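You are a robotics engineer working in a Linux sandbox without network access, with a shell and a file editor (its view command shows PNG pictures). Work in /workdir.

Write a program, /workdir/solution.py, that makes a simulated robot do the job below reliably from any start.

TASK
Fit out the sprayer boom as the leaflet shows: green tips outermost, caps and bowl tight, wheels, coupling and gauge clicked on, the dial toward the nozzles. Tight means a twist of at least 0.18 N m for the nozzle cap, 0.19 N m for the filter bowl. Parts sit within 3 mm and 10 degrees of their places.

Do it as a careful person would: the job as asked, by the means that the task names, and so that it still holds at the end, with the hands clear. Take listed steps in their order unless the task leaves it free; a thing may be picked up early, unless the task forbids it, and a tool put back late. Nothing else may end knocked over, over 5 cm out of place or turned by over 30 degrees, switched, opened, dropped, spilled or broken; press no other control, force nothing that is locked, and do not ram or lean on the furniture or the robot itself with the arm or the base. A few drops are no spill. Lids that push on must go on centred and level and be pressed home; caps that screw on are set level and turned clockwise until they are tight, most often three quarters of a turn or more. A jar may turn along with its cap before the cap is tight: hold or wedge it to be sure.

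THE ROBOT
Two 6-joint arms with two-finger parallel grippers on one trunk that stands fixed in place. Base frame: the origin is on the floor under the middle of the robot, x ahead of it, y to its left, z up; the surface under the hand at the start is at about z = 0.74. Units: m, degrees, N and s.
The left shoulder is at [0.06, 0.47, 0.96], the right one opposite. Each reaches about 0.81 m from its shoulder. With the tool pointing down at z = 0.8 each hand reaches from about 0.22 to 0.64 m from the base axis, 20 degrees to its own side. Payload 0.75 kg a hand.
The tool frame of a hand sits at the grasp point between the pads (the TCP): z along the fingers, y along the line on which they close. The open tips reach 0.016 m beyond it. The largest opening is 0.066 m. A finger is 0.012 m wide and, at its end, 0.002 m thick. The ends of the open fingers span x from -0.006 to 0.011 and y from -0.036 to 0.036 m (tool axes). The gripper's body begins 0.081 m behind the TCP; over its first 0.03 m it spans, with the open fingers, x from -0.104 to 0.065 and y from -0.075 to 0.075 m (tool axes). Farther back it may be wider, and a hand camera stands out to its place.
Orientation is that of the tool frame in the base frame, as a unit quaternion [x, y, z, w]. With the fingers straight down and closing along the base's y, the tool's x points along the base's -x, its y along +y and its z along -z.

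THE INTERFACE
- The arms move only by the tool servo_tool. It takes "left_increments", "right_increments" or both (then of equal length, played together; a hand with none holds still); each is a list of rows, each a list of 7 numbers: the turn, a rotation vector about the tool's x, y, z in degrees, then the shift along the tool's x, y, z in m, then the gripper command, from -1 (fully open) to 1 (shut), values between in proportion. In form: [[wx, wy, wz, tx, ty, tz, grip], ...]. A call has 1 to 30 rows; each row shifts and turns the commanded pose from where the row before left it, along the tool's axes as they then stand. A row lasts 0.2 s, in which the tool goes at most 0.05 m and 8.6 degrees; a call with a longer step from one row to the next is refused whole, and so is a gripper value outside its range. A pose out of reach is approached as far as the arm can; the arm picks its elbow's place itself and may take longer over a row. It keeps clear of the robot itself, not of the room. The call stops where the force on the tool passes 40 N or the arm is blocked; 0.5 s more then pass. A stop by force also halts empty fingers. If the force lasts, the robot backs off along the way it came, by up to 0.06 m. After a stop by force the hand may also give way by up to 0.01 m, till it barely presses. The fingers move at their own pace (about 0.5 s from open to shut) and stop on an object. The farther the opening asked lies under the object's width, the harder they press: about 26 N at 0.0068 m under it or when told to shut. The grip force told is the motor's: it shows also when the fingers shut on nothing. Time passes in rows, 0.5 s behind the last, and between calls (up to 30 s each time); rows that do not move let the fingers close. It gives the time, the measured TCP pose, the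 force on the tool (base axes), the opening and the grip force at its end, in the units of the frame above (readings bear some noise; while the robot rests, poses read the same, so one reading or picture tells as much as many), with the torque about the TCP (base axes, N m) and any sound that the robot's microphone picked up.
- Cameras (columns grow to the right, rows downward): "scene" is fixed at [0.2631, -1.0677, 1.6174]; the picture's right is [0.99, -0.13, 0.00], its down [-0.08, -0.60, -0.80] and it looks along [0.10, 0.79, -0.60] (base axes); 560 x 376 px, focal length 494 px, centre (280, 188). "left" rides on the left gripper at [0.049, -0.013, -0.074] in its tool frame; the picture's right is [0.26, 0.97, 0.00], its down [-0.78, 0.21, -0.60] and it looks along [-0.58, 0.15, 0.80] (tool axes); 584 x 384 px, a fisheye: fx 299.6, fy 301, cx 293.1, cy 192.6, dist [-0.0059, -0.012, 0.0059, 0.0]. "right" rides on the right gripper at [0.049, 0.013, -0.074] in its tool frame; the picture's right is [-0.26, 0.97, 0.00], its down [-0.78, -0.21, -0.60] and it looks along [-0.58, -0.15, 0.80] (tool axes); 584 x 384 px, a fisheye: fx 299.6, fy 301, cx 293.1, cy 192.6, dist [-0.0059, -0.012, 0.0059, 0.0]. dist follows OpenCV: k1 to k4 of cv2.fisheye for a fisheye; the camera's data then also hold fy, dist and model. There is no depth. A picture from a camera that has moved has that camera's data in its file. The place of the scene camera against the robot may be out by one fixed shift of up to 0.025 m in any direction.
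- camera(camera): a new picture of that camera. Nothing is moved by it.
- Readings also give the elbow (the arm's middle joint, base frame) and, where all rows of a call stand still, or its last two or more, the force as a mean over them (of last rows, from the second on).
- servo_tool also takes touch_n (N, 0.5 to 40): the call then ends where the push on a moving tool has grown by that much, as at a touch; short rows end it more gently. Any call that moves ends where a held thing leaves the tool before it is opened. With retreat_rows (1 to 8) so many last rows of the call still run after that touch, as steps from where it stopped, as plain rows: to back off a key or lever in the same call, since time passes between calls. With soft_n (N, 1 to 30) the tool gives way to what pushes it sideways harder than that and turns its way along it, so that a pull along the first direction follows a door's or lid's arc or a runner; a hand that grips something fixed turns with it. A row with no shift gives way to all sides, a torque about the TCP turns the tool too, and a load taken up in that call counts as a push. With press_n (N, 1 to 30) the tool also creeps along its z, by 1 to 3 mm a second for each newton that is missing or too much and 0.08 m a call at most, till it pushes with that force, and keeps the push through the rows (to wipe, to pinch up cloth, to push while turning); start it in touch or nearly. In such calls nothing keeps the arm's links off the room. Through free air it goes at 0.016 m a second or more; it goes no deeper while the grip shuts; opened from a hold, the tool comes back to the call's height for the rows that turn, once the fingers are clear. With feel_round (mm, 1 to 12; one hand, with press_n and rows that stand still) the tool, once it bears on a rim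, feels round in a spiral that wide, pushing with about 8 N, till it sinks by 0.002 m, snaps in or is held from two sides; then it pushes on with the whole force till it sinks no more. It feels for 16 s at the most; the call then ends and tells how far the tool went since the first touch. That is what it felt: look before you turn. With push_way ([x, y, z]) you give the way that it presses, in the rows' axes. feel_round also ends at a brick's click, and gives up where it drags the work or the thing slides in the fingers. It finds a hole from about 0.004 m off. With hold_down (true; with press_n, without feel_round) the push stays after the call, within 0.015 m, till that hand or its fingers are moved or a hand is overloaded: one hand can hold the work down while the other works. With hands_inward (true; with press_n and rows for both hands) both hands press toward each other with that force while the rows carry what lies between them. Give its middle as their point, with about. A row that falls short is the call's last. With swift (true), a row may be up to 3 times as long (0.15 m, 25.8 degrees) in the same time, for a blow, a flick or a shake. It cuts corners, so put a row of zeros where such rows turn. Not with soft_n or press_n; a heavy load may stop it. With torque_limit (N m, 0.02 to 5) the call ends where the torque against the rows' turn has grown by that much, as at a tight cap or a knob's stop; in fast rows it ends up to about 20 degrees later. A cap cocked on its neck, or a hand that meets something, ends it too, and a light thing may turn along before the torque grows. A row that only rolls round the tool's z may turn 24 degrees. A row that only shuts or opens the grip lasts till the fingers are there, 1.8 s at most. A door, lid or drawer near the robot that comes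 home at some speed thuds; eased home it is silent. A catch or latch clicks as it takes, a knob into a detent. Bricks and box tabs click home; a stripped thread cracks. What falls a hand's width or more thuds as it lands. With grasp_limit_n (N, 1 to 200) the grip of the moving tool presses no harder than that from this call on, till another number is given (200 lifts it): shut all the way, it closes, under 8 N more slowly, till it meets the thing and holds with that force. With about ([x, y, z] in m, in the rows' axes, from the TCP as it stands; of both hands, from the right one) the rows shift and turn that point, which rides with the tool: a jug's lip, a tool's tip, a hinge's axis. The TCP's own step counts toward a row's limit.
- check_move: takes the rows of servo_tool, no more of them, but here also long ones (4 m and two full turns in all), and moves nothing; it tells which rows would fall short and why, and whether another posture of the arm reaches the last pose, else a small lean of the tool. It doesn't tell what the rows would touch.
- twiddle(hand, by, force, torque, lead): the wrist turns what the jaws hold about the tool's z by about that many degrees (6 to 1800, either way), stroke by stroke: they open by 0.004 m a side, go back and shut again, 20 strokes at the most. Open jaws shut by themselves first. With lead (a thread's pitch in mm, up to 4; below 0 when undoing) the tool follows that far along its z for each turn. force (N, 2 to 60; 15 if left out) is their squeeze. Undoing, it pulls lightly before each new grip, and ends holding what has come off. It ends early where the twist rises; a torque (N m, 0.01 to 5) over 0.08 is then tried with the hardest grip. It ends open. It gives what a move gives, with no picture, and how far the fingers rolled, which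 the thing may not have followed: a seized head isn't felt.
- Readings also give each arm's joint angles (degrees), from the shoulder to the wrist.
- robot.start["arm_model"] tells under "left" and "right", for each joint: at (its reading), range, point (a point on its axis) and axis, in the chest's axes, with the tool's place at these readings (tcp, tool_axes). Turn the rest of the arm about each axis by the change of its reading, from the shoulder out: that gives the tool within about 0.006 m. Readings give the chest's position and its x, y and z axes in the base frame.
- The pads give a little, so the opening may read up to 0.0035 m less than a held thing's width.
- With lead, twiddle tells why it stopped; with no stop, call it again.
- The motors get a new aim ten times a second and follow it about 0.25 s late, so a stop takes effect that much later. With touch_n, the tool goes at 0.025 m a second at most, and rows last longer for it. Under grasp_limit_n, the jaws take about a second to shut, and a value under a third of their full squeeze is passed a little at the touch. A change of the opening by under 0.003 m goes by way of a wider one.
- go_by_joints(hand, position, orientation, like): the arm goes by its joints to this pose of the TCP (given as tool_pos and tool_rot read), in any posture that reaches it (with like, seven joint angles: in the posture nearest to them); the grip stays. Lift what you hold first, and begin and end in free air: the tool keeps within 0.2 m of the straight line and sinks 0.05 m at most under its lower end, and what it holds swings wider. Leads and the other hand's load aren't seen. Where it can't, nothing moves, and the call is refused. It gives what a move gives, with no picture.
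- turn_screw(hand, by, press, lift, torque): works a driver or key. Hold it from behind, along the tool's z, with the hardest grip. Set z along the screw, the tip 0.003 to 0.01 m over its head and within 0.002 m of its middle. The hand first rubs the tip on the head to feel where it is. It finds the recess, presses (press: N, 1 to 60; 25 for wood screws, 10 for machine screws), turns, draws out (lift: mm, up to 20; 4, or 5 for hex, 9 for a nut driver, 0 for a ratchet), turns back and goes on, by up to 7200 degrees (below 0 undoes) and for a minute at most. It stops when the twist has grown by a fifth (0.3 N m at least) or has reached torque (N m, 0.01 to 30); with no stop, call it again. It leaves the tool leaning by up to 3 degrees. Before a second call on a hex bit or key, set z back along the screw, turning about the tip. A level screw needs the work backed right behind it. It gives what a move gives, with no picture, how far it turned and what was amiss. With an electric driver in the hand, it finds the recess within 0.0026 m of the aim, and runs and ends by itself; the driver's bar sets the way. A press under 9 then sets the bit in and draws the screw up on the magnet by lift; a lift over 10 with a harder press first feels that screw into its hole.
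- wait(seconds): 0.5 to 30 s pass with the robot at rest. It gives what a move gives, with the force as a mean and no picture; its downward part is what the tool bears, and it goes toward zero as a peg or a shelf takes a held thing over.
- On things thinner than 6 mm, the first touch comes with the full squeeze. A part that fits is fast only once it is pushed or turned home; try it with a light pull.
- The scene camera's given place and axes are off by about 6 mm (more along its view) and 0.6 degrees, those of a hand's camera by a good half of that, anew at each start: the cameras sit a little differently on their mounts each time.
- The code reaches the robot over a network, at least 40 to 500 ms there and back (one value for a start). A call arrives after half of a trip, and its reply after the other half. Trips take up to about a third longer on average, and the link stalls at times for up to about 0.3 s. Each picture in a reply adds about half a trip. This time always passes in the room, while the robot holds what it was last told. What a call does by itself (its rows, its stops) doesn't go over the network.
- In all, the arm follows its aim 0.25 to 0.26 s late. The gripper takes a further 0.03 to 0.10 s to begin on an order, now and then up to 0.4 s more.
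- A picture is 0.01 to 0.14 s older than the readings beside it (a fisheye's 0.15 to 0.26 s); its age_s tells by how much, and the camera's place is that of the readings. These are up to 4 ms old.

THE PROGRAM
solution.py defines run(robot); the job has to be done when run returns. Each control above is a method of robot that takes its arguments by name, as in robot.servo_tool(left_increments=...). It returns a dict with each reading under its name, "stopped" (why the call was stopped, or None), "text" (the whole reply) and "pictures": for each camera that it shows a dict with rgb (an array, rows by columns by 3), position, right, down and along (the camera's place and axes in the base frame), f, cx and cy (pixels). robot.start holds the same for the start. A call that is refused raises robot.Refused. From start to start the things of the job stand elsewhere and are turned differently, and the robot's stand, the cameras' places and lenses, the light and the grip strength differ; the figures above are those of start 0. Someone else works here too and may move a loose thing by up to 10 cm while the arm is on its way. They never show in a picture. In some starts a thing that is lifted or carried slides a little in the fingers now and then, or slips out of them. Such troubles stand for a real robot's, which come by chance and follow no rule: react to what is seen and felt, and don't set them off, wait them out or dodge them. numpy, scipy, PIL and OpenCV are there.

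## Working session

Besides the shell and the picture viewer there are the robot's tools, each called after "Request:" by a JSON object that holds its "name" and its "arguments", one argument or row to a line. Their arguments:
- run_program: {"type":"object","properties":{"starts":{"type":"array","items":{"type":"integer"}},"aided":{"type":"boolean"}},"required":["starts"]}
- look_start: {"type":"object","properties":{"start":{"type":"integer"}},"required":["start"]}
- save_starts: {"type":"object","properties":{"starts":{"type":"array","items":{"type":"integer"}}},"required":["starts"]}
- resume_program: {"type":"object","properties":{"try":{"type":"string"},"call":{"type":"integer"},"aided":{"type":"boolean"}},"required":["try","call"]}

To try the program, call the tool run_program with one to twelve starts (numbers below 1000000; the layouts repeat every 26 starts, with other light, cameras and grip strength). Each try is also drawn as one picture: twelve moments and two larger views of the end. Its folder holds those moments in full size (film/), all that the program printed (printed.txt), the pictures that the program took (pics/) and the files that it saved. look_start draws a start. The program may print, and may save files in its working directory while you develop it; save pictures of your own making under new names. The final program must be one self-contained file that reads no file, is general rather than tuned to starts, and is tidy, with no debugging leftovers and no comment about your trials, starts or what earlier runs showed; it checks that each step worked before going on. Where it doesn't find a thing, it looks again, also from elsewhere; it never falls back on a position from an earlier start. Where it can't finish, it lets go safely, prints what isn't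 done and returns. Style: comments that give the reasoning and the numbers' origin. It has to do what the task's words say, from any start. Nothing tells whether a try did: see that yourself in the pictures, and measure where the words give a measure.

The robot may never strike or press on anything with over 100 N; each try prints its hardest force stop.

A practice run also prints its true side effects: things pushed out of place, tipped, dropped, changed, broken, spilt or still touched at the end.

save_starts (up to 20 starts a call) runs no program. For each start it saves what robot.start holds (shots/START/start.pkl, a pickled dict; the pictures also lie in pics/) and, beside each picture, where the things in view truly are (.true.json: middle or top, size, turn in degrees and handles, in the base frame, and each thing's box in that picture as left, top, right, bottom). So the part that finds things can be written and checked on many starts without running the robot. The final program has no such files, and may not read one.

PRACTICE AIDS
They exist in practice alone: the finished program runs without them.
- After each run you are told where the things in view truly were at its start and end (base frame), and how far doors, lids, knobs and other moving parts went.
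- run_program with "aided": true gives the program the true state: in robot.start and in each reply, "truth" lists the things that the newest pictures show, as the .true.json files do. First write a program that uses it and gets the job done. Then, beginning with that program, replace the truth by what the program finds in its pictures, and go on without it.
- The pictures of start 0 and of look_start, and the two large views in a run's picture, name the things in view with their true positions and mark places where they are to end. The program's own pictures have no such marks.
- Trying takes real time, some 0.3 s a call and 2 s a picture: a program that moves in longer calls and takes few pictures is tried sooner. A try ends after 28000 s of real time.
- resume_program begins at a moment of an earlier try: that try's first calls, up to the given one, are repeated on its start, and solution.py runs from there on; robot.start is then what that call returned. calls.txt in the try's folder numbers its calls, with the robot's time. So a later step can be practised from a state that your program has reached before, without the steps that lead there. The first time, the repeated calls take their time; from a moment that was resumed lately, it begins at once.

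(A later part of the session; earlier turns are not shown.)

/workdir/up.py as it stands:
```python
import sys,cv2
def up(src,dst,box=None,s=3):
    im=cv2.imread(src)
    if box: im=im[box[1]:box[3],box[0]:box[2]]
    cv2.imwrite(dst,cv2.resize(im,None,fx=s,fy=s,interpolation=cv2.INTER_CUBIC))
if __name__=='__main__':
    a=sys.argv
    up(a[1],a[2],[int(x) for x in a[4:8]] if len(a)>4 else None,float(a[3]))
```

View /workdir/runs/004_start0/film.png

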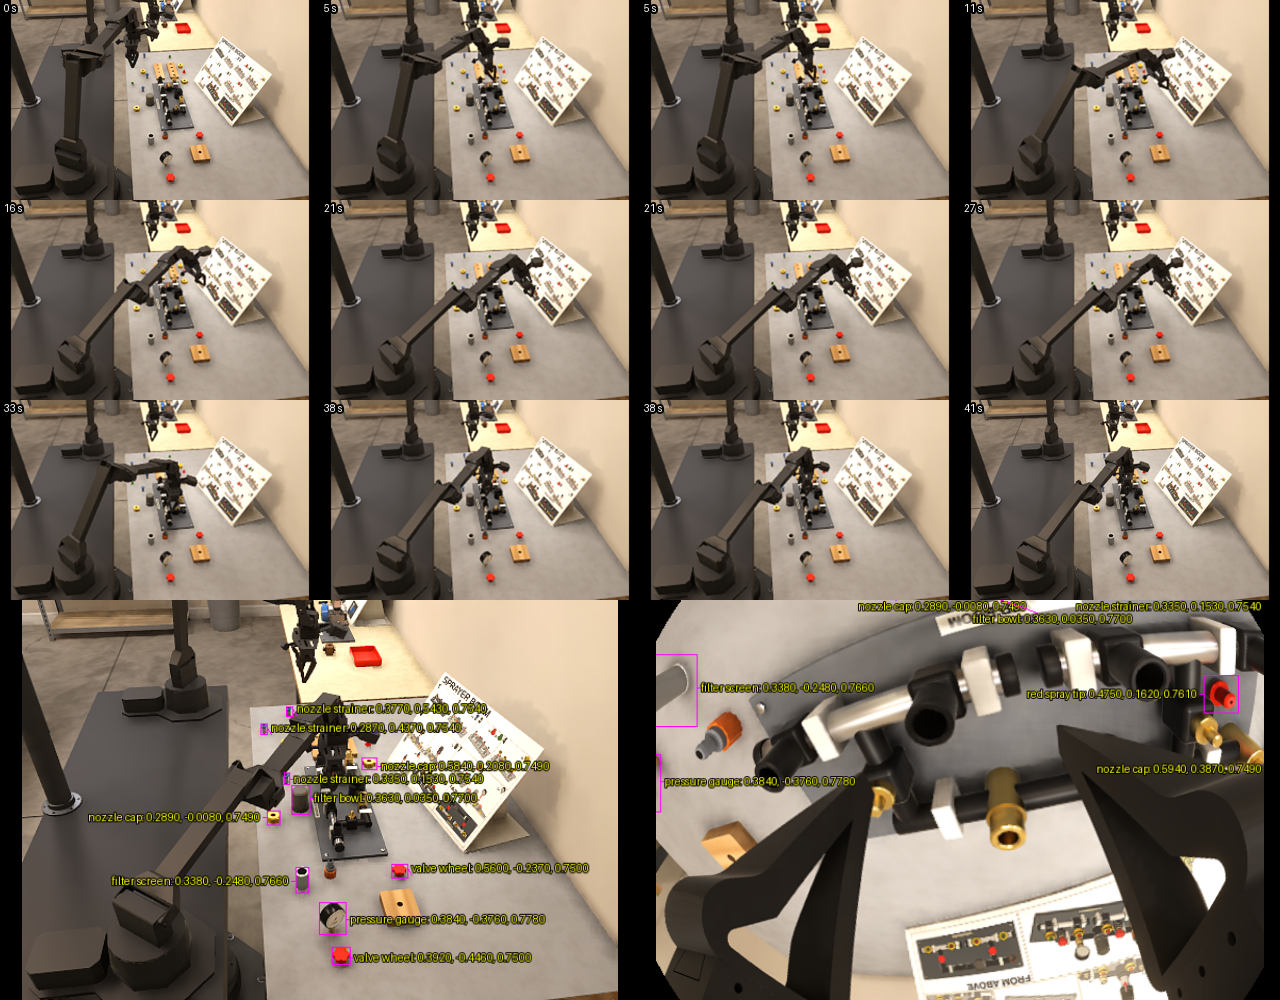

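```bash
cd /workdir; cat > mont.py <<'E'
import sys,cv2,numpy as np
def mont(files,dst,cols=2,s=1.5,rot=False):
    ims=[]
    for f in files:
        im=cv2.imread(f) if isinstance(f,str) else f
        if rot: im=im[::-1,::-1]
        im=cv2.resize(im,None,fx=s,fy=s,interpolation=cv2.INTER_CUBIC if s>=1 else cv2.INTER_AREA)
        if isinstance(f,str): cv2.putText(im,f.split('/')[-1][:-4],(3,14),0,.5,(0,255,0),1)
        ims.append(im)
    H=max(i.shape[0] for i in ims);W=max(i.shape[1] for i in ims)
    ims=[cv2.copyMakeBorder(i,0,H-i.shape[0],0,W-i.shape[1],cv2.BORDER_CONSTANT) for i in ims]
    while len(ims)%cols: ims.append(np.zeros_like(ims[0]))
    cv2.imwrite(dst,np.vstack([np.hstack(ims[i:i+cols]) for i in range(0,len(ims),cols)]))
if __name__=='__main__':
    a=sys.argv; mont(a[4:],a[1],int(a[2]),abs(float(a[3])),float(a[3])<0)
E
P=runs/004_start0/pics; python3 mont.py v/a.png 2 -1.6 $P/008_right.png $P/010_right.png $P/020_right.png $P/036_right.png $P/039_right.png $P/041_right.png
python3 -c "
import pickle,numpy as np
for i in range(0,26):
    d=pickle.load(open(f'shots/{i}/start.pkl','rb'))
    m=d['arm_model']['left']; P=np.array(m['point'])
    p=d['pictures']['left']
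    print(i,d['chest position'],np.round(d['chest axes'][0],3),P[1],d['arm_model']['right']['point'][1],np.round([np.linalg.norm(P[3]-P[1]),np.linalg.norm(P[5]-P[3]),np.linalg.norm(P[5]-m['tcp'])],4),p['f'],p['cx'],p['cy'],p['dist'],p['rgb'].shape,d['pictures']['scene']['f'],d['left_tool_pos'],d['right_tool_pos'])
"
```

```text
0 [0.0, -0.0001, 0.96] [1. 0. 0.] [0.06 0.47 0.  ] [0.06, -0.47, 0.0] [0.3058 0.3    0.1997] 299.6 293.1 192.6 [-0.0059 -0.012   0.0059  0.    ] (384, 584, 3) 493.7 [0.403, 0.297, 1.0058] [0.2788, -0.0726, 1.0663]
1 [0.0, 0.0001, 0.96] [1. 0. 0.] [0.06 0.47 0.  ] [0.06, -0.47, 0.0] [0.3059 0.2999 0.1997] 299.6 293.1 192.6 [-0.0059 -0.012   0.0059  0.    ] (384, 584, 3) 515.9 [0.3321, 0.1212, 1.0153] [0.268, -0.1082, 1.075]
2 [-0.0, 0.0001, 0.96] [1. 0. 0.] [0.06 0.47 0.  ] [0.06, -0.47, 0.0] [0.3058 0.3001 0.1998] 299.6 293.1 192.6 [-0.0059 -0.012   0.0059  0.    ] (384, 584, 3) 516.5 [0.4133, 0.2707, 1.0262] [0.2799, -0.0685, 1.0439]
3 [-0.0002, -0.0002, 0.9599] [1. 0. 0.] [0.06 0.47 0.  ] [0.06, -0.47, 0.0] [0.3058 0.3    0.1998] 299.6 293.1 192.6 [-0.0059 -0.012   0.0059  0.    ] (384, 584, 3) 476.8 [0.2877, -0.0113, 0.9763] [0.3827, -0.382, 1.0517]
4 [0.0, 0.0, 0.96] [1. 0. 0.] [0.06 0.47 0.  ] [0.06, -0.47, 0.0] [0.3059 0.3001 0.1997] 299.6 293.1 192.6 [-0.0059 -0.012   0.0059  0.    ] (384, 584, 3) 395.7 [0.3334, 0.116, 0.9785] [0.3116, -0.167, 1.1075]
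5 [0.0, -0.0001, 0.9601] [1. 0. 0.] [0.06 0.47 0.  ] [0.06, -0.47, 0.0] [0.3059 0.2999 0.1997] 299.6 293.1 192.6 [-0.0059 -0.012   0.0059  0.    ] (384, 584, 3) 493.1 [0.3189, 0.1527, 1.0421] [0.336, -0.1077, 1.0255]
6 [-0.0, 0.0001, 0.9599] [1. 0. 0.] [0.06 0.47 0.  ] [0.06, -0.47, 0.0] [0.3059 0.2999 0.1997] 299.6 293.1 192.6 [-0.0059 -0.012   0.0059  0.    ] (384, 584, 3) 455.7 [0.3464, 0.0656, 1.0033] [0.2883, -0.2057, 1.1072]
7 [-0.0, 0.0001, 0.9599] [1. 0. 0.] [0.06 0.47 0.  ] [0.06, -0.47, 0.0] [0.3059 0.3    0.1997] 299.6 293.1 192.6 [-0.0059 -0.012   0.0059  0.    ] (384, 584, 3) 516.5 [0.3718, 0.3556, 1.0823] [0.348, -0.0477, 0.977]
8 [-0.0, -0.0001, 0.9601] [1. 0. 0.] [0.06 0.47 0.  ] [0.06, -0.47, 0.0] [0.3059 0.2999 0.1997] 299.6 293.1 192.6 [-0.0059 -0.012   0.0059  0.    ] (384, 584, 3) 511.8 [0.2689, 0.109, 1.0766] [0.3349, -0.1094, 0.9789]
9 [0.0001, 0.0, 0.9599] [1. 0. 0.] [0.06 0.47 0.  ] [0.06, -0.47, 0.0] [0.3058 0.3    0.1997] 299.6 293.1 192.6 [-0.0059 -0.012   0.0059  0.    ] (384, 584, 3) 436.0 [0.312, 0.2791, 1.0869] [0.2853, -0.0356, 1.0401]
10 [0.0, -0.0001, 0.96] [1. 0. 0.] [0.06 0.47 0.  ] [0.06, -0.47, 0.0] [0.3059 0.3    0.1998] 299.6 293.1 192.6 [-0.0059 -0.012   0.0059  0.    ] (384, 584, 3) 489.9 [0.3419, 0.0852, 0.9783] [0.3245, -0.1384, 1.0278]
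11 [0.0001, 0.0001, 0.96] [1. 0. 0.] [0.06 0.47 0.  ] [0.06, -0.47, 0.0] [0.3058 0.3    0.1997] 299.6 293.1 192.6 [-0.0059 -0.012   0.0059  0.    ] (384, 584, 3) 356.2 [0.3754, 0.1846, 1.005] [0.3178, -0.1547, 1.0463]
12 [0.0, -0.0001, 0.96] [1. 0. 0.] [0.06 0.47 0.  ] [0.06, -0.47, 0.0] [0.3059 0.3    0.1997] 299.6 293.1 192.6 [-0.0059 -0.012   0.0059  0.    ] (384, 584, 3) 451.1 [0.2618, 0.1255, 1.0802] [0.2598, -0.1279, 1.0793]
13 [-0.0001, 0.0003, 0.9601] [1. 0. 0.] [0.06 0.47 0.  ] [0.06, -0.47, 0.0] [0.3058 0.3    0.1997] 299.6 293.1 192.6 [-0.0059 -0.012   0.0059  0.    ] (384, 584, 3) 472.7 [0.337, 0.248, 1.0917] [0.2826, -0.0565, 1.0493]
14 [-0.0001, -0.0001, 0.96] [1. 0. 0.] [0.06 0.47 0.  ] [0.06, -0.47, 0.0] [0.3059 0.3    0.1997] 299.6 293.1 192.6 [-0.0059 -0.012   0.0059  0.    ] (384, 584, 3) 474.6 [0.3361, 0.2489, 1.1012] [0.3448, -0.0681, 0.9777]
15 [-0.0002, -0.0001, 0.96] [1. 0. 0.] [0.06 0.47 0.  ] [0.06, -0.47, 0.0] [0.3059 0.3    0.1997] 299.6 293.1 192.6 [-0.0059 -0.012   0.0059  0.    ] (384, 584, 3) 367.6 [0.325, 0.1392, 1.0239] [0.3727, -0.1875, 1.0133]
16 [-0.0, 0.0, 0.96] [1. 0. 0.] [0.06 0.47 0.  ] [0.06, -0.47, 0.0] [0.3058 0.3001 0.1998] 299.6 293.1 192.6 [-0.0059 -0.012   0.0059  0.    ] (384, 584, 3) 516.5 [0.2832, 0.056, 1.0407] [0.3298, -0.3026, 1.0371]
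17 [-0.0001, -0.0002, 0.9602] [1. 0. 0.] [0.06 0.47 0.  ] [0.06, -0.47, 0.0] [0.3058 0.3    0.1997] 299.6 293.1 192.6 [-0.0059 -0.012   0.0059  0.    ] (384, 584, 3) 493.3 [0.3192, 0.3322, 1.0114] [0.3505, -0.0163, 0.9771]
18 [0.0, -0.0001, 0.9599] [1. 0. 0.] [0.06 0.47 0.  ] [0.06, -0.47, 0.0] [0.3059 0.3    0.1997] 299.6 293.1 192.6 [-0.0059 -0.012   0.0059  0.    ] (384, 584, 3) 509.0 [0.3154, 0.1615, 1.0969] [0.3332, -0.1148, 0.9795]
19 [0.0002, 0.0001, 0.96] [1. 0. 0.] [0.06 0.47 0.  ] [0.06, -0.47, 0.0] [0.3058 0.3    0.1997] 299.6 293.1 192.6 [-0.0059 -0.012   0.0059  0.    ] (384, 584, 3) 511.6 [0.3499, 0.229, 1.0063] [0.3409, -0.086, 0.9782]
20 [0.0001, -0.0001, 0.9601] [1. 0. 0.] [0.06 0.47 0.  ] [0.06, -0.47, 0.0] [0.3059 0.3    0.1997] 299.6 293.1 192.6 [-0.0059 -0.012   0.0059  0.    ] (384, 584, 3) 484.8 [0.2599, 0.1289, 1.0788] [0.3326, -0.1166, 1.0341]
21 [-0.0, -0.0, 0.9601] [1. 0. 0.] [0.06 0.47 0.  ] [0.06, -0.47, 0.0] [0.3059 0.3    0.1997] 299.6 293.1 192.6 [-0.0059 -0.012   0.0059  0.    ] (384, 584, 3) 375.3 [0.3131, 0.1667, 1.0748] [0.3329, -0.1154, 0.9793]
22 [0.0001, -0.0001, 0.96] [1. 0. 0.] [0.06 0.47 0.  ] [0.06, -0.47, 0.0] [0.3058 0.3    0.1998] 299.6 293.1 192.6 [-0.0059 -0.012   0.0059  0.    ] (384, 584, 3) 444.5 [0.4404, 0.2828, 1.0166] [0.3483, -0.0446, 0.9773]
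23 [-0.0, -0.0003, 0.9602] [1. 0. 0.] [0.06 0.47 0.  ] [0.06, -0.47, 0.0] [0.3059 0.3001 0.1997] 299.6 293.1 192.6 [-0.0059 -0.012   0.0059  0.    ] (384, 584, 3) 516.5 [0.3437, 0.0793, 0.9779] [0.3617, -0.2079, 1.0304]
24 [-0.0001, 0.0, 0.9599] [1. 0. 0.] [0.06 0.47 0.  ] [0.06, -0.47, 0.0] [0.3058 0.3001 0.1998] 299.6 293.1 192.6 [-0.0059 -0.012   0.0059  0.    ] (384, 584, 3) 407.6 [0.3276, 0.1326, 1.0339] [0.2788, -0.0746, 1.0647]
25 [0.0, -0.0001, 0.9598] [1. 0. 0.] [0.06 0.47 0.  ] [0.06, -0.47, 0.0] [0.3059 0.3    0.1997] 299.6 293.1 192.6 [-0.0059 -0.012   0.0059  0.    ] (384, 584, 3) 408.4 [0.3022, 0.1863, 1.0971] [0.3464, -0.061, 0.9775]
```

View /workdir/v/a.png

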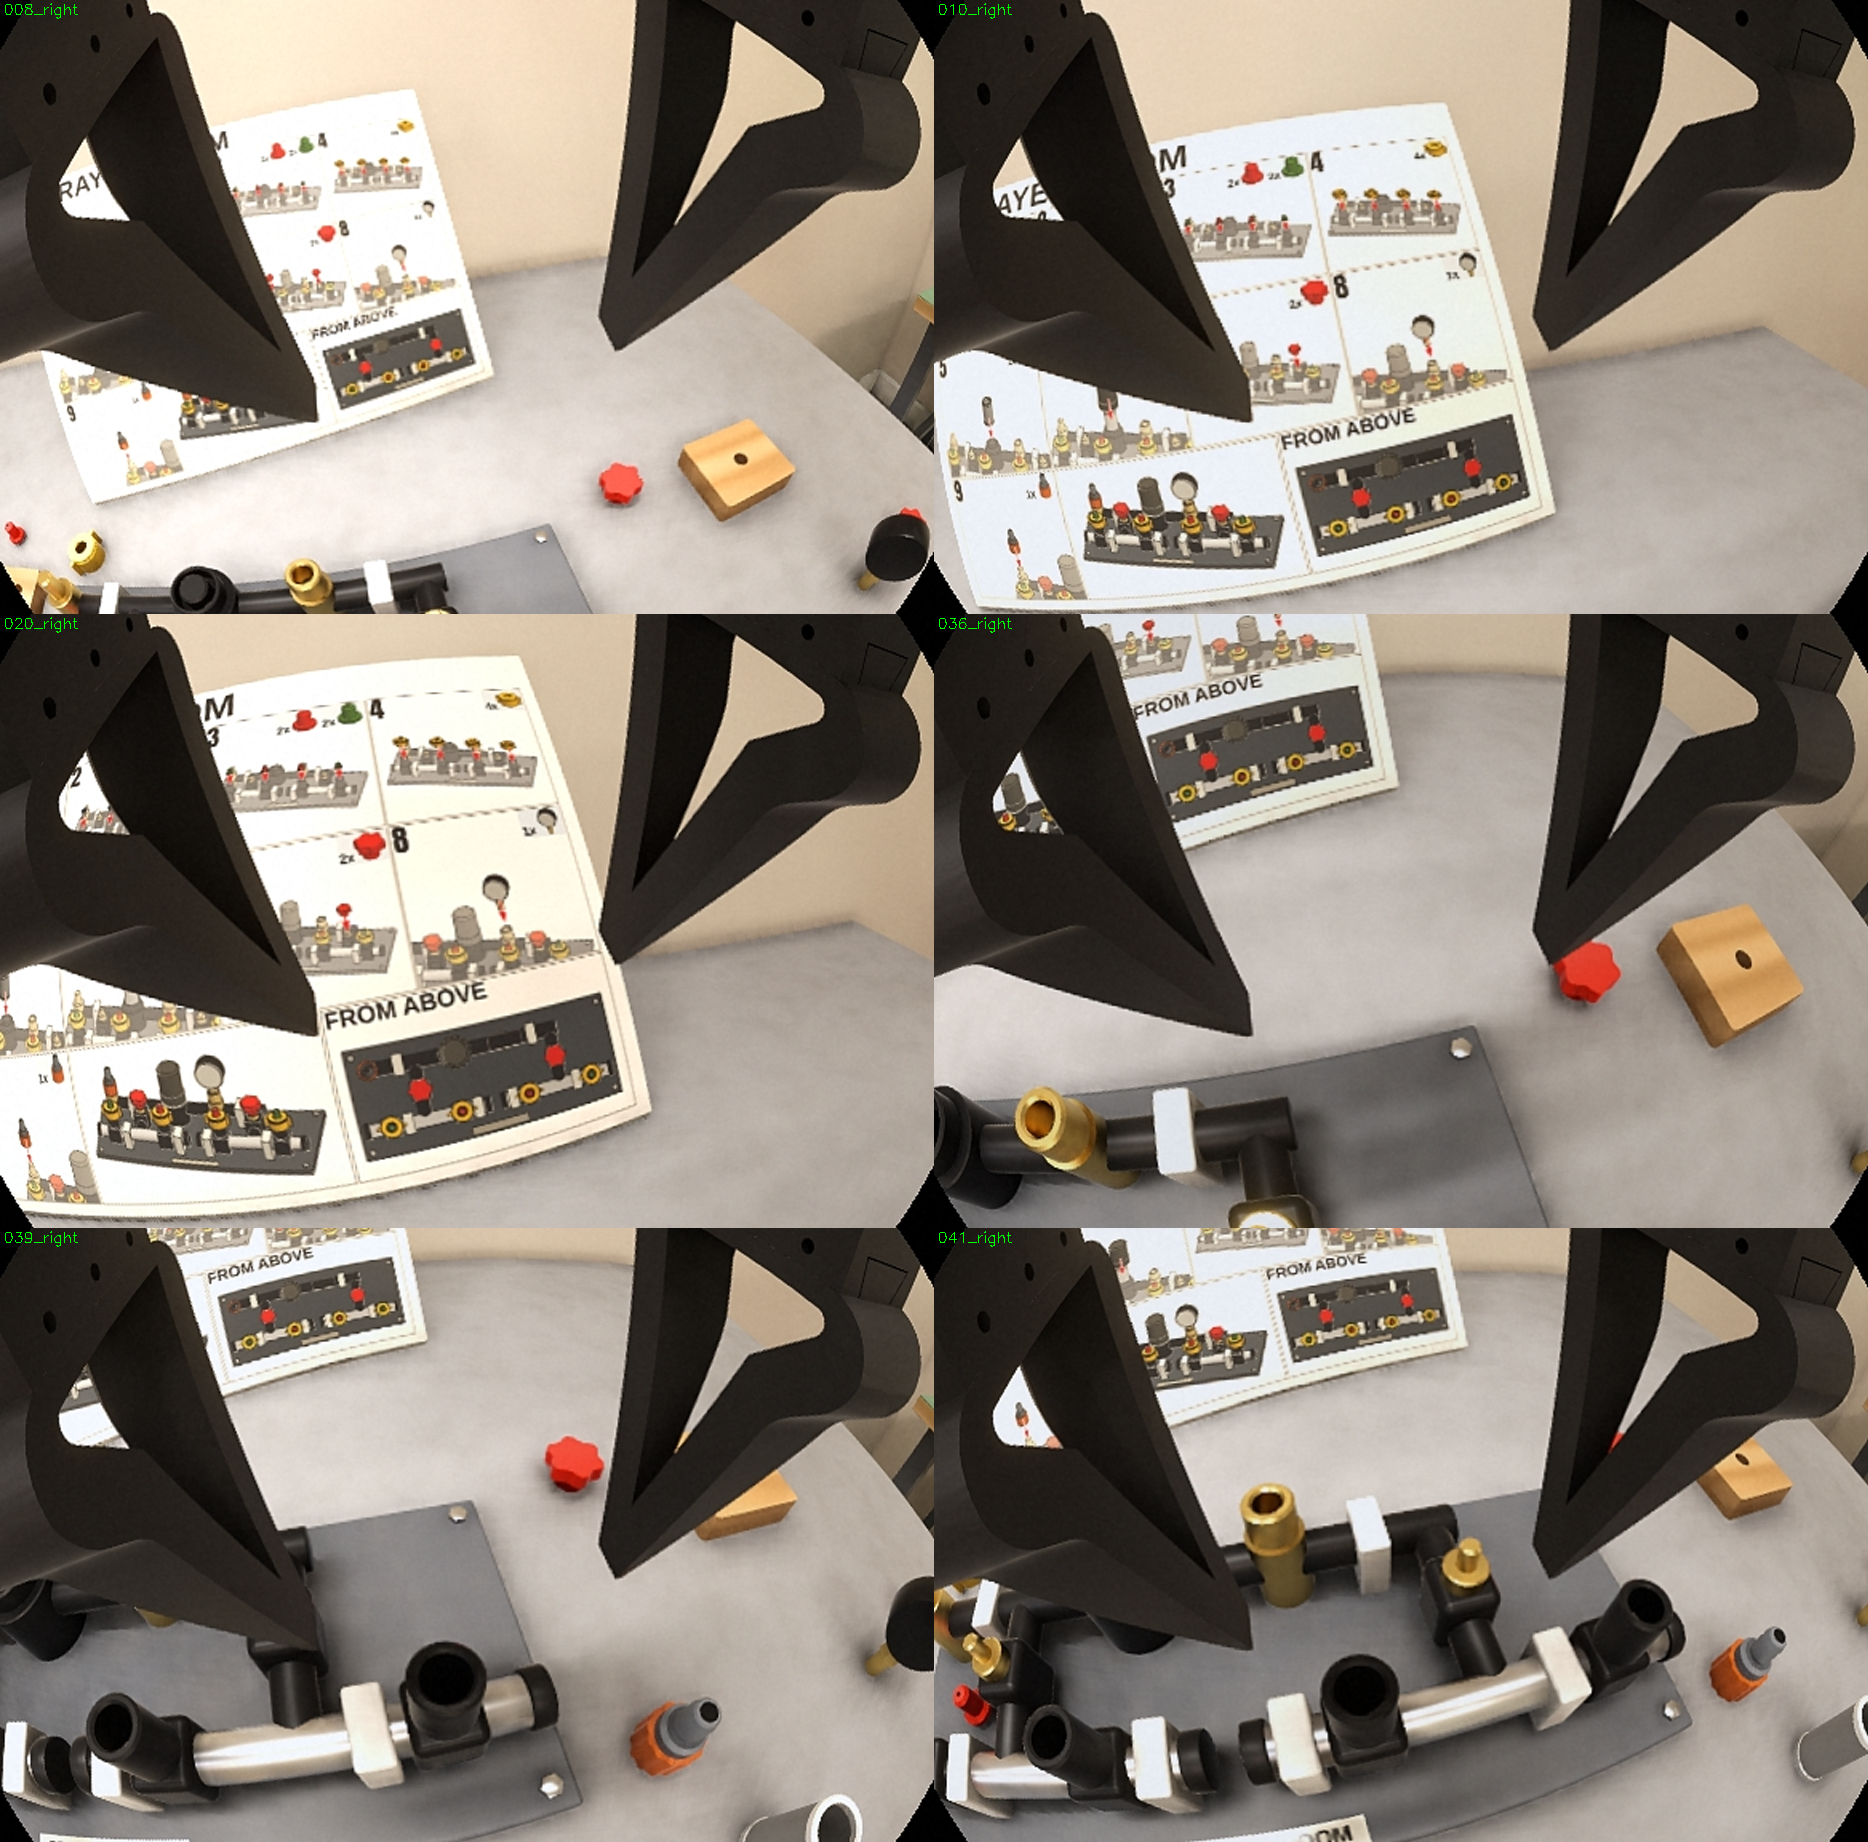

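```bash
cd /workdir; mkdir -p src exp
cat > exp/base0.py <<'E'
import numpy as np, time, pickle, cv2
from scipy.spatial.transform import Rotation as Rot
UP=np.array([0,0,1.])
def rot(v): return Rot.from_rotvec(v).as_matrix()
def rvec(R): return Rot.from_matrix(R).as_rotvec()
def frame(R,p):
    T=np.eye(4);T[:3,:3]=R;T[:3,3]=p;return T
LOG=[]
class Arm:
    def __init__(s,robot,h):
        s.robot,s.h=robot,h; s.r=robot.start; s.grip=-1
        s.sh=np.array([.06,.47 if h=='left' else -.47,.96])
    @property
    def T(s): return frame(Rot.from_quat(s.r[s.h+'_tool_rot']).as_matrix(),s.r[s.h+'_tool_pos'])
    def ok(s,T,m=.592):
        w=T[:3,3]-.2*T[:3,2]-s.sh; d=np.linalg.norm(w)
        if d>m or d<.15: return False
        a=np.degrees(np.arccos(w[2]/d)-np.arccos((.3058**2+d*d-.09)/(2*.3058*d)))-11.24
        return a<68
    def orient(s,p,yaw=0,lean=None,side=0):
        "yaw relative to the outward direction"
        p=np.array(p,float);o=p-s.sh; az=np.arctan2(o[1],o[0])
        for l in ([lean] if lean is not None else range(0,60)):
            R=rot(UP*az)@rot([0,-np.radians(l),0])@rot([np.radians(side),0,0])@rot(UP*np.radians(yaw))@np.diag([-1.,1,-1])
            if s.ok(frame(R,p)): break
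        return frame(R,p)
    def call(s,name,**k):
        s.r=getattr(s.robot,name)(**k); LOG.append((name,s.h,k,dict(s.r))); return s.r
    def rows(s,rows,**k):
        return s.call('servo_tool',**{s.h+'_increments':[[float(x) for x in r] for r in rows]},**k)
    def go(s,T,step=.03,turn=7,still=0,**k):
        T0=s.T; rv=rvec(T0[:3,:3].T@T[:3,:3]); d=T[:3,3]-T0[:3,3]
        n=int(max(1,np.ceil(np.linalg.norm(d)/step),np.ceil(np.degrees(np.linalg.norm(rv))/turn)))
        rows=[[*np.degrees(rv/n),*((T0[:3,:3]@rot(rv*i/n)).T@d/n),s.grip] for i in range(n)]+[[0]*6+[s.grip]]*still
        for i in range(0,len(rows),30):
            s.rows(rows[i:i+30],**k)
            if s.r['stopped']: print('stopped',s.r['stopped']);break
        return np.round((s.T[:3,3]-T[:3,3])*1000,1),np.round(np.degrees(rvec(s.T[:3,:3]@T[:3,:3].T)),1)
    def pic(s,tag='',cam=None):
        x=s.robot.camera(camera=cam or s.h); p=x['pictures'][cam or s.h]
        LOG.append(('pic',s.h,tag,dict(p,reading=dict(s.r,pictures=None),truth=x.get('truth')))); return p
def run(robot):
    try: main(robot,Arm(robot,'left'),Arm(robot,'right'))
    finally: pickle.dump(LOG,open('log.pkl','wb'))
E
cat > exp/e1.py <<'E'
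def main(robot,L,R):
    t0=time.time()
    for a,sg in ((L,1),(R,-1)): a.go(a.orient([.35,sg*.45,1.0]))
    for a,sg in ((L,1),(R,-1)):
        for p,yaw,lean in [([.35,.45,.95],0,0),([.5,.45,.95],0,0),([.4,.3,.92],-60,0),([.4,.3,.92],60,0),([.4,.15,1.0],0,0),([.4,.05,1.0],0,0),([.4,.05,.93],50,None),([.45,.1,.93],-50,None),([.5,.15,.93],-100,None),
            ([.5,.15,.87],-100,None),([.5,.15,.87],-40,None),([.5,.15,.87],30,None),([.5,.15,.87],100,None),([.44,.15,.86],50,None),([.44,.04,.86],50,None),([.44,.04,.86],0,None),([.44,.04,.87],-70,None),([.52,.04,.87],-70,None),([.52,.04,.87],0,None),([.52,.04,.87],50,None),([.52,-.04,.87],0,None),([.44,-.1,.87],0,None),([.44,.0,.87],0,35),([.38,.0,.85],50,0)]:
            p=[p[0],p[1]*sg,p[2]]
            e=a.go(a.orient(p,yaw*sg,lean)); print(p,yaw,*e,a.r[a.h+'_contact_force'],a.r[a.h+'_joint angles']); a.pic()
        a.go(a.orient([.44,sg*.05,.9]))
        for ax in range(3):
            o=[]
            for d in (0,.5,.5,.5,.5,-.5,-.5,-1,-1,2,-2,0):
                T0=a.T; v=np.zeros(3); v[ax]=d/1000
                a.rows([[0,0,0,*v,-1]]); o.append((d,np.round(T0[:3,:3].T@(a.T-T0)[:3,3]*1000,1).tolist()))
            print(ax,o)
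        a.go(a.orient([.35,sg*.45,1.0]))
        for g in (-.5,0,.5,1,-1):
            a.rows([[0]*6+[g]]); print(g,a.r[a.h+'_width'],a.r['time_s']); a.pic('grip')
    print(time.time()-t0)
E
cat exp/base0.py exp/e1.py > solution.py
```

```text
(no output)
```

Request:
{"name": "run_program", "arguments": {
  "starts": [0,3,8],
  "aided": true
}}

```text
start 0: the program ran to its end; ended at 261 s after 194 calls; force stops 0; side effects: none; picture: runs/005_start0/film.png
truly, at the start (base frame, m): nozzle strainer middle [0.371, 0.285, 0.754], turned -33.0 degrees; green spray tip middle [0.279, 0.227, 0.751], turned 127.0 degrees; nozzle strainer middle [0.287, 0.437, 0.754], turned -31.0 degrees; red spray tip middle [0.604, 0.317, 0.751], turned -126.0 degrees; nozzle strainer middle [0.377, 0.543, 0.754], turned -88.0 degrees; red spray tip middle [0.475, 0.162, 0.761], turned 149.0 degrees; nozzle strainer middle [0.335, 0.153, 0.754], turned 78.0 degrees; green spray tip middle [0.548, 0.52, 0.751], turned 162.0 degrees; filter screen middle [0.338, -0.248, 0.766], turned 43.0 degrees; nozzle cap middle [0.351, 0.348, 0.749], turned 94.0 degrees; nozzle cap middle [0.594, 0.387, 0.749], turned 84.0 degrees; nozzle cap middle [0.289, -0.008, 0.749], turned -55.0 degrees; nozzle cap middle [0.584, 0.208, 0.749], turned 159.0 degrees; filter bowl middle [0.363, 0.035, 0.77], turned -50.0 degrees; valve wheel middle [0.56, -0.237, 0.75], turned -8.0 degrees; valve wheel middle [0.392, -0.446, 0.75], turned -69.0 degrees
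truly, at the end (base frame, m): nozzle strainer middle [0.371, 0.285, 0.754], turned -33.0 degrees; green spray tip middle [0.279, 0.227, 0.751], turned 127.0 degrees; nozzle strainer middle [0.287, 0.437, 0.754], turned -31.0 degrees; red spray tip middle [0.604, 0.317, 0.751], turned -126.0 degrees; nozzle strainer middle [0.377, 0.543, 0.754], turned -88.0 degrees; red spray tip middle [0.475, 0.162, 0.761], turned 149.0 degrees; nozzle strainer middle [0.335, 0.153, 0.754], turned 78.0 degrees; green spray tip middle [0.548, 0.52, 0.751], turned 162.0 degrees; filter screen middle [0.338, -0.248, 0.766], turned 43.0 degrees; nozzle cap middle [0.351, 0.348, 0.749], turned 94.0 degrees; nozzle cap middle [0.594, 0.387, 0.749], turned 84.0 degrees; nozzle cap middle [0.289, -0.008, 0.749], turned -55.0 degrees; nozzle cap middle [0.584, 0.208, 0.749], turned 159.0 degrees; filter bowl middle [0.363, 0.035, 0.77], turned -50.0 degrees; valve wheel middle [0.56, -0.237, 0.75], turned -8.0 degrees; valve wheel middle [0.392, -0.446, 0.75], turned -69.0 degrees
30 [-1.6 -1.  -3.5] [-0.3  0.6 -0.1] [0.9, 0.3, 0.3] [36.0, 44.3, 0.0, 58.6, 0.1, 77.7, 30.1]
[0.5, -0.15, 0.87] 100 [-1.7 -0.2 -3.5] [-0.1  0.6  0.2] [-1.8, -1.5, -0.2] [36.0, 44.3, 0.0, 58.6, 0.2, 77.6, 99.6]
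[0.44, -0.15, 0.86] 50 [ 2.   0.5 -4.6] [-0.3  0.1 -0.8] [4.6, 2.7, -0.7] [40.1, 35.5, 0.0, 77.0, -0.2, 67.9, 50.8]
[0.44, -0.04, 0.86] 50 [-2.6  1.   8.8] [-0.  -0.5 -0. ] [-5.1, -6.3, -0.2] [48.9, 52.0, 0.0, 43.6, -0.3, 84.1, 50.4]
[0.44, -0.04, 0.86] 0 [-2.1  2.   0.2] [ 0.1 -0.2  0.2] [-3.2, -3.9, -0.1] [48.9, 52.9, 0.0, 43.4, -0.1, 83.4, 0.0]
[0.44, -0.04, 0.87] -70 [ 1.5  0.1 -1.2] [ 0.2 -0.1  0.1] [2.0, 2.8, 1.3] [48.4, 52.9, 0.0, 41.8, -0.1, 85.0, -70.3]
[0.52, -0.04, 0.87] -70 [-1.7 -0.6  1.6] [-0.6  0.4  0.5] [-7.5, -6.5, -0.7] [43.2, 56.2, 0.0, 36.1, -0.2, 74.5, -70.4]
[0.52, -0.04, 0.87] 0 [ -1.1  -0.8 -12.2] [-0.3  0.4  0.2] [-2.7, -2.5, -0.9] [43.1, 56.4, 0.0, 38.3, 0.1, 71.9, -0.3]
[0.52, -0.04, 0.87] 50 [ 0.5 -0.7 -1.6] [-0.3  0.  -0.3] [-2.0, -2.8, -1.7] [43.0, 56.1, 0.0, 36.8, -0.1, 73.3, 50.2]
[0.52, 0.04, 0.87] 0 [ 3.3 -2.6 11.6] [ 0.6 -0.5 -1. ] [-6.8, -7.4, -0.3] [47.7, 56.5, 0.0, 38.2, -0.5, 53.6, 0.9]
[0.44, 0.1, 0.87] 0 [ 1.3  0.5 -0.9] [-0.  -0.3  0.6] [-5.8, -8.6, 0.2] [56.2, 58.4, 0.0, 36.3, 0.0, 55.1, -0.8]
[0.44, -0.0, 0.87] 0 [-1.6  2.  -8.5] [-0.8  0.3  0.2] [4.4, 4.6, -0.5] [51.3, 36.6, 0.0, 80.9, -0.3, 28.4, 0.1]
[0.38, -0.0, 0.85] 50 [ 2.5 -3.4 11.9] [ 0.9 -0.5  0.3] [-4.7, -7.2, -1.2] [55.3, 49.6, 0.0, 49.4, 0.2, 79.8, 49.1]
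0 [(0, [-0.1, -0.1, -0.4]), (0.5, [-0.2, 0.1, -0.4]), (0.5, [-0.6, -0.0, -0.2]), (0.5, [0.1, -0.1, -0.1]), (0.5, [-0.4, 0.2, -0.1]), (-0.5, [0.4, 0.0, -0.1]), (-0.5, [0.1, -0.1, -0.2]), (-1, [-0.7, -0.1, -3.1]), (-1, [-0.7, -0.0, -1.8]), (2, [-0.8, -0.2, 0.5]), (-2, [-1.1, 0.1, -4.7]), (0, [-0.1, -0.1, -0.0])]
1 [(0, [-0.1, -0.1, -0.1]), (0.5, [-0.2, -0.1, 0.4]), (0.5, [-0.6, 0.0, 0.1]), (0.5, [-0.2, 0.2, 0.1]), (0.5, [-0.3, -0.1, 1.1]), (-0.5, [0.1, 0.1, 0.2]), (-0.5, [0.1, 0.0, 0.2]), (-1, [0.4, -0.1, 0.7]), (-1, [0.5, -0.1, -0.0]), (2, [-0.1, -0.0, 0.1]), (-2, [0.4, 0.1, -0.0]), (0, [-0.0, 0.0, -0.1])]
2 [(0, [-0.1, -0.1, -0.0]), (0.5, [-0.6, -0.0, 0.0]), (0.5, [0.1, -0.1, -0.0]), (0.5, [0.0, -0.1, 0.3]), (0.5, [0.0, -0.0, 0.1]), (-0.5, [0.1, -0.1, 0.1]), (-0.5, [-0.1, -0.1, 0.1]), (-1, [0.1, -0.1, 0.1]), (-1, [0.2, 0.1, 0.1]), (2, [-0.7, -0.0, 0.3]), (-2, [0.2, -0.1, 0.7]), (0, [0.1, 0.0, 0.1])]
-0.5 0.0502 253.1
0 0.033 254.9
0.5 0.0172 256.8
1 0.0 258.6
-1 0.066 260.6
225.68200159072876

start 3: the program ran to its end; ended at 204 s after 194 calls; force stops 0; side effects: none; picture: runs/005_start3/film.png
truly, at the start (base frame, m): nozzle strainer middle [0.29, -0.057, 0.754], turned 45.0 degrees; green spray tip middle [0.402, -0.02, 0.761], turned 106.0 degrees; nozzle strainer middle [0.618, 0.086, 0.754], turned 8.0 degrees; red spray tip middle [0.652, -0.136, 0.751], turned -75.0 degrees; nozzle strainer middle [0.345, 0.114, 0.754], turned 107.0 degrees; red spray tip middle [0.398, 0.245, 0.751], turned 80.0 degrees; nozzle strainer middle [0.372, -0.11, 0.754], turned -74.0 degrees; green spray tip middle [0.282, 0.176, 0.751], turned 18.0 degrees; filter screen middle [0.603, -0.388, 0.766], turned -69.0 degrees; nozzle cap middle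 [0.362, 0.325, 0.749], turned -60.0 degrees; nozzle cap middle [0.303, -0.114, 0.749], turned 63.0 degrees; nozzle cap middle [0.62, 0.014, 0.749], turned 139.0 degrees; nozzle cap middle [0.593, -0.119, 0.749], turned 27.0 degrees; filter bowl middle [0.454, -0.631, 0.77], turned 6.0 degrees; valve wheel middle [0.43, -0.53, 0.75], turned -61.0 degrees; valve wheel middle [0.374, -0.241, 0.75], turned 66.0 degrees
truly, at the end (base frame, m): nozzle strainer middle [0.29, -0.057, 0.754], turned 45.0 degrees; green spray tip middle [0.402, -0.02, 0.761], turned 106.0 degrees; red spray tip middle [0.652, -0.136, 0.751], turned -75.0 degrees; nozzle strainer middle [0.345, 0.114, 0.754], turned 107.0 degrees; red spray tip middle [0.398, 0.245, 0.751], turned 80.0 degrees; nozzle strainer middle [0.372, -0.11, 0.754], turned -74.0 degrees; green spray tip middle [0.282, 0.176, 0.751], turned 18.0 degrees; filter screen middle [0.603, -0.388, 0.766], turned -69.0 degrees; nozzle cap middle [0.362, 0.325, 0.749], turned -60.0 degrees; nozzle cap middle [0.303, -0.114, 0.749], turned 63.0 degrees; nozzle cap middle [0.593, -0.119, 0.749], turned 27.0 degrees; filter bowl middle [0.454, -0.631, 0.77], turned 6.0 degrees; valve wheel middle [0.43, -0.53, 0.75], turned -61.0 degrees; valve wheel middle [0.374, -0.241, 0.75], turned 66.0 degrees; pressure gauge middle [0.314, -0.403, 0.778], turned -40.0 degrees; hose coupling middle [0.294, -0.226, 0.763], turned -40.0 degrees
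 [ 1.2  0.7 -5.5] [ 0.1  0.1 -0.1] [4.9, 3.5, -0.2] [36.0, 44.7, 0.0, 58.2, 0.1, 77.2, 29.9]
[0.5, -0.15, 0.87] 100 [-2.6 -1.3 -4.8] [-0.6  0.5 -0.1] [0.3, -0.1, -2.0] [36.1, 44.3, 0.0, 58.8, -0.1, 77.7, 100.2]
[0.44, -0.15, 0.86] 50 [ 3.2  1.5 -0.5] [ 0.1 -0.4 -0.8] [4.9, 4.3, -0.7] [40.0, 35.0, 0.0, 76.9, 0.0, 67.8, 50.6]
[0.44, -0.04, 0.86] 50 [-2.7 -2.  10.7] [ 0.1 -0.5  0.4] [-5.7, -6.4, 0.1] [48.7, 51.1, 0.0, 44.9, -0.3, 83.6, 49.7]
[0.44, -0.04, 0.86] 0 [-0.3  2.1  0.7] [ 0.2 -0.3 -0.1] [-1.7, -2.3, 0.7] [48.7, 53.1, 0.0, 43.1, 0.0, 83.5, 0.2]
[0.44, -0.04, 0.87] -70 [-1.1  0.3 -3.4] [-0.4  0.2 -0.1] [-4.8, -6.5, -0.5] [48.7, 53.3, 0.0, 41.6, -0.2, 85.6, -69.7]
[0.52, -0.04, 0.87] -70 [-1.1  1.   1.8] [0.1 0.5 0.7] [-6.9, -6.9, 0.1] [43.0, 56.2, 0.0, 36.1, 0.5, 74.1, -70.7]
[0.52, -0.04, 0.87] 0 [  1.6   0.  -10.8] [-0.3 -0.1  0.2] [7.0, 7.1, -0.1] [43.0, 56.8, 0.0, 37.4, -0.2, 72.0, -0.2]
[0.52, -0.04, 0.87] 50 [-1.3 -0.6 -5.4] [-0.4  0.7  0.4] [6.7, 6.6, -1.0] [43.0, 56.5, 0.0, 36.7, 0.2, 73.6, 49.5]
[0.52, 0.04, 0.87] 0 [ 3.6 -3.8 10.7] [ 0.3 -0.5 -1.5] [-4.5, -5.8, -1.0] [47.7, 56.5, 0.0, 38.2, -0.8, 53.8, 1.4]
[0.44, 0.1, 0.87] 0 [-3.3  3.5  4.1] [ 0.5 -0.8  0.7] [-6.4, -8.8, 0.9] [56.8, 57.6, 0.0, 37.2, -0.2, 54.5, -0.3]
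[0.44, -0.0, 0.87] 0 [ -1.2  -1.6 -10.3] [-0.7  1.   0.2] [4.4, 6.0, -2.4] [50.9, 36.4, 0.0, 81.5, 0.8, 28.3, -0.9]
[0.38, -0.0, 0.85] 50 [ 5.  -1.4 10.7] [ 0.7 -1.   0.2] [-3.9, -7.3, -0.2] [55.4, 50.5, 0.0, 47.9, -0.4, 80.4, 49.4]
0 [(0, [-0.1, -0.1, -0.1]), (0.5, [-0.7, 0.1, 0.1]), (0.5, [-0.0, -0.0, 1.5]), (0.5, [0.1, -0.1, 0.1]), (0.5, [1.6, -0.1, 3.5]), (-0.5, [0.3, 0.0, 0.4]), (-0.5, [0.6, -0.2, -0.3]), (-1, [-1.3, -0.1, -4.5]), (-1, [-1.2, 0.0, -3.6]), (2, [0.1, 0.1, 2.8]), (-2, [0.0, -0.1, -2.5]), (0, [-0.1, -0.0, -0.2])]
1 [(0, [-0.1, -0.1, -0.0]), (0.5, [-0.1, -0.1, -0.1]), (0.5, [-0.1, -0.0, -0.0]), (0.5, [-0.2, -0.1, -0.2]), (0.5, [-0.0, -0.0, 0.1]), (-0.5, [0.1, -0.1, 0.1]), (-0.5, [-0.2, -0.1, -0.0]), (-1, [0.3, 0.0, 0.1]), (-1, [0.1, -0.1, 0.0]), (2, [0.4, -0.1, -0.3]), (-2, [-0.1, -0.1, -0.0]), (0, [-0.1, -0.1, -0.0])]
2 [(0, [-0.1, -0.1, -0.0]), (0.5, [-0.4, 0.1, 0.2]), (0.5, [-0.1, -0.1, 0.1]), (0.5, [-0.6, -0.4, -0.0]), (0.5, [0.1, -0.1, 0.1]), (-0.5, [-0.1, -0.1, 0.1]), (-0.5, [0.1, -0.1, 0.1]), (-1, [0.1, -0.1, -0.0]), (-1, [0.7, -0.1, 0.2]), (2, [-0.5, -0.1, 0.1]), (-2, [0.8, 0.1, 0.5]), (0, [0.4, -0.1, 0.0])]
-0.5 0.0502 198.9
0 0.033 200.1
0.5 0.0172 201.3
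1 0.0 202.5
-1 0.0657 203.9
194.8384885787964

start 8: the program ran to its end; ended at 198 s after 194 calls; force stops 0; side effects: none; picture: runs/005_start8/film.png
truly, at the start (base frame, m): nozzle strainer middle [0.692, 0.309, 0.754], turned -150.0 degrees; green spray tip middle [0.62, 0.155, 0.751], turned 157.0 degrees; nozzle strainer middle [0.489, 0.223, 0.754], turned 1.0 degrees; red spray tip middle [0.481, 0.489, 0.751], turned -100.0 degrees; nozzle strainer middle [0.299, 0.099, 0.754], turned -72.0 degrees; red spray tip middle [0.632, 0.252, 0.751], turned 177.0 degrees; nozzle strainer middle [0.36, 0.25, 0.754], turned -130.0 degrees; green spray tip middle [0.311, 0.355, 0.751], turned 107.0 degrees; filter screen middle [0.518, -0.424, 0.766], turned 114.0 degrees; nozzle cap middle [0.652, 0.481, 0.749], turned 90.0 degrees; nozzle cap middle [0.309, 0.166, 0.749], turned -163.0 degrees; nozzle cap middle [0.612, 0.096, 0.749], turned -32.0 degrees; nozzle cap middle [0.338, 0.034, 0.749], turned -68.0 degrees; filter bowl middle [0.475, -0.252, 0.77], turned 144.0 degrees; valve wheel middle [0.286, -0.189, 0.75], turned 70.0 degrees; valve wheel middle [0.637, -0.32, 0.75], turned -175.0 degrees
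truly, at the end (base frame, m): nozzle strainer middle [0.692, 0.309, 0.754], turned -150.0 degrees; green spray tip middle [0.62, 0.155, 0.751], turned 157.0 degrees; red spray tip middle [0.481, 0.489, 0.751], turned -100.0 degrees; nozzle strainer middle [0.299, 0.099, 0.754], turned -72.0 degrees; red spray tip middle [0.632, 0.252, 0.751], turned 177.0 degrees; nozzle strainer middle [0.36, 0.25, 0.754], turned -130.0 degrees; green spray tip middle [0.311, 0.355, 0.751], turned 107.0 degrees; filter screen middle [0.518, -0.424, 0.766], turned 114.0 degrees; nozzle cap middle [0.652, 0.481, 0.749], turned 90.0 degrees; nozzle cap middle [0.309, 0.166, 0.749], turned -163.0 degrees; nozzle cap middle [0.612, 0.096, 0.749], turned -32.0 degrees; nozzle cap middle [0.338, 0.034, 0.749], turned -68.0 degrees; filter bowl middle [0.475, -0.252, 0.77], turned 144.0 degrees; valve wheel middle [0.286, -0.189, 0.75], turned 70.0 degrees; valve wheel middle [0.637, -0.32, 0.75], turned -175.0 degrees; pressure gauge middle [0.323, -0.049, 0.778], turned -6.0 degrees
0.87] 30 [-2.4  0.5 -3.6] [-0.2  0.7  0.5] [0.6, 1.1, 0.6] [36.2, 44.4, 0.0, 58.4, 0.2, 77.9, 29.6]
[0.5, -0.15, 0.87] 100 [-1.   0.6 -4.8] [-0.2  0.3 -0.1] [-0.6, -0.5, -0.1] [36.2, 44.4, 0.0, 58.7, 0.0, 77.2, 100.2]
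[0.44, -0.15, 0.86] 50 [ 2.4 -0.5 -2.7] [-0.5  0.  -1.1] [6.0, 3.5, -1.8] [40.0, 35.3, 0.0, 76.9, -0.3, 68.2, 51.1]
[0.44, -0.04, 0.86] 50 [-2.6  0.7 10.6] [ 0.4 -0.8  0.3] [-5.7, -6.5, 0.4] [48.9, 51.3, 0.0, 44.7, -0.3, 83.2, 50.1]
[0.44, -0.04, 0.86] 0 [-0.5  0.4  0. ] [-0.3 -0.1 -0. ] [-4.7, -5.0, 0.5] [48.7, 53.3, 0.0, 42.9, -0.3, 84.0, 0.1]
[0.44, -0.04, 0.87] -70 [ 0.2  0.4 -6. ] [ 0.   0.3 -0.1] [4.6, 5.4, 0.3] [48.5, 53.3, 0.0, 42.1, 0.2, 84.8, -70.0]
[0.52, -0.04, 0.87] -70 [-0.8 -3.   5.2] [-0.2  0.4  0.2] [-7.3, -7.5, 0.3] [42.8, 55.2, 0.0, 37.2, 0.3, 74.0, -70.5]
[0.52, -0.04, 0.87] 0 [ 3.2  0.5 -0.8] [ 0.2 -0.1  0.1] [-8.3, -7.8, -0.6] [42.8, 56.7, 0.0, 35.6, 0.2, 73.4, -0.5]
[0.52, -0.04, 0.87] 50 [ -0.6  -1.5 -14.8] [-0.5  0.4  0.3] [6.8, 5.6, -1.7] [43.0, 56.6, 0.0, 38.3, 0.1, 71.7, 49.5]
[0.52, 0.04, 0.87] 0 [ 1.8 -0.1 14.3] [ 0.7 -0.3 -1. ] [-5.8, -6.4, 0.0] [47.9, 56.9, 0.0, 36.9, -0.4, 54.6, 1.1]
[0.44, 0.1, 0.87] 0 [-1.7  1.3  0.3] [-0.1 -0.4  0.5] [-3.2, -5.3, 0.7] [56.5, 58.1, 0.0, 36.7, -0.2, 55.1, -0.3]
[0.44, -0.0, 0.87] 0 [ -0.1   1.7 -12.3] [-0.7  0.5  0.3] [4.1, 4.2, -0.8] [51.2, 37.1, 0.0, 80.8, 0.1, 28.0, -0.3]
[0.38, -0.0, 0.85] 50 [ 1.7 -4.3 12.5] [ 0.7 -1.   0.2] [-4.4, -7.4, 0.4] [55.5, 49.3, 0.0, 50.0, -0.4, 79.6, 49.5]
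0 [(0, [-0.1, -0.0, -0.0]), (0.5, [0.0, 0.0, 0.0]), (0.5, [-0.4, -0.0, 1.0]), (0.5, [0.1, -0.1, 0.2]), (0.5, [2.1, -0.0, 6.6]), (-0.5, [0.1, -0.3, 0.9]), (-0.5, [0.5, -0.0, -0.4]), (-1, [-1.1, -0.2, -2.7]), (-1, [-1.8, 0.0, -4.8]), (2, [0.3, 0.0, 2.8]), (-2, [0.4, 0.0, -1.3]), (0, [-0.1, -0.1, -0.1])]
1 [(0, [-0.1, -0.0, -0.0]), (0.5, [-0.6, 0.1, -1.4]), (0.5, [-0.1, -0.1, -0.0]), (0.5, [-0.1, 0.1, -0.0]), (0.5, [-0.0, -0.0, 0.1]), (-0.5, [-0.1, 0.1, -0.0]), (-0.5, [-0.1, -0.1, 0.3]), (-1, [0.0, 0.0, 0.0]), (-1, [0.0, 0.0, 0.0]), (2, [-0.1, -0.0, -0.7]), (-2, [-0.2, 0.1, -0.0]), (0, [0.0, -0.1, 0.1])]
2 [(0, [-0.1, -0.2, -0.1]), (0.5, [-0.1, -0.1, 0.1]), (0.5, [-0.3, -0.0, 0.1]), (0.5, [-0.3, -0.0, 0.1]), (0.5, [0.1, 0.1, 0.2]), (-0.5, [0.1, -0.1, 0.1]), (-0.5, [-0.0, -0.0, 0.1]), (-1, [0.4, -0.1, 0.1]), (-1, [0.6, 0.2, 0.2]), (2, [-0.4, -0.1, -0.0]), (-2, [0.2, -0.1, 0.0]), (0, [-0.0, -0.0, 0.1])]
-0.5 0.05 193.2
0 0.0328 194.3
0.5 0.0168 195.4
1 0.0 196.5
-1 0.066 197.8
189.67905139923096
```

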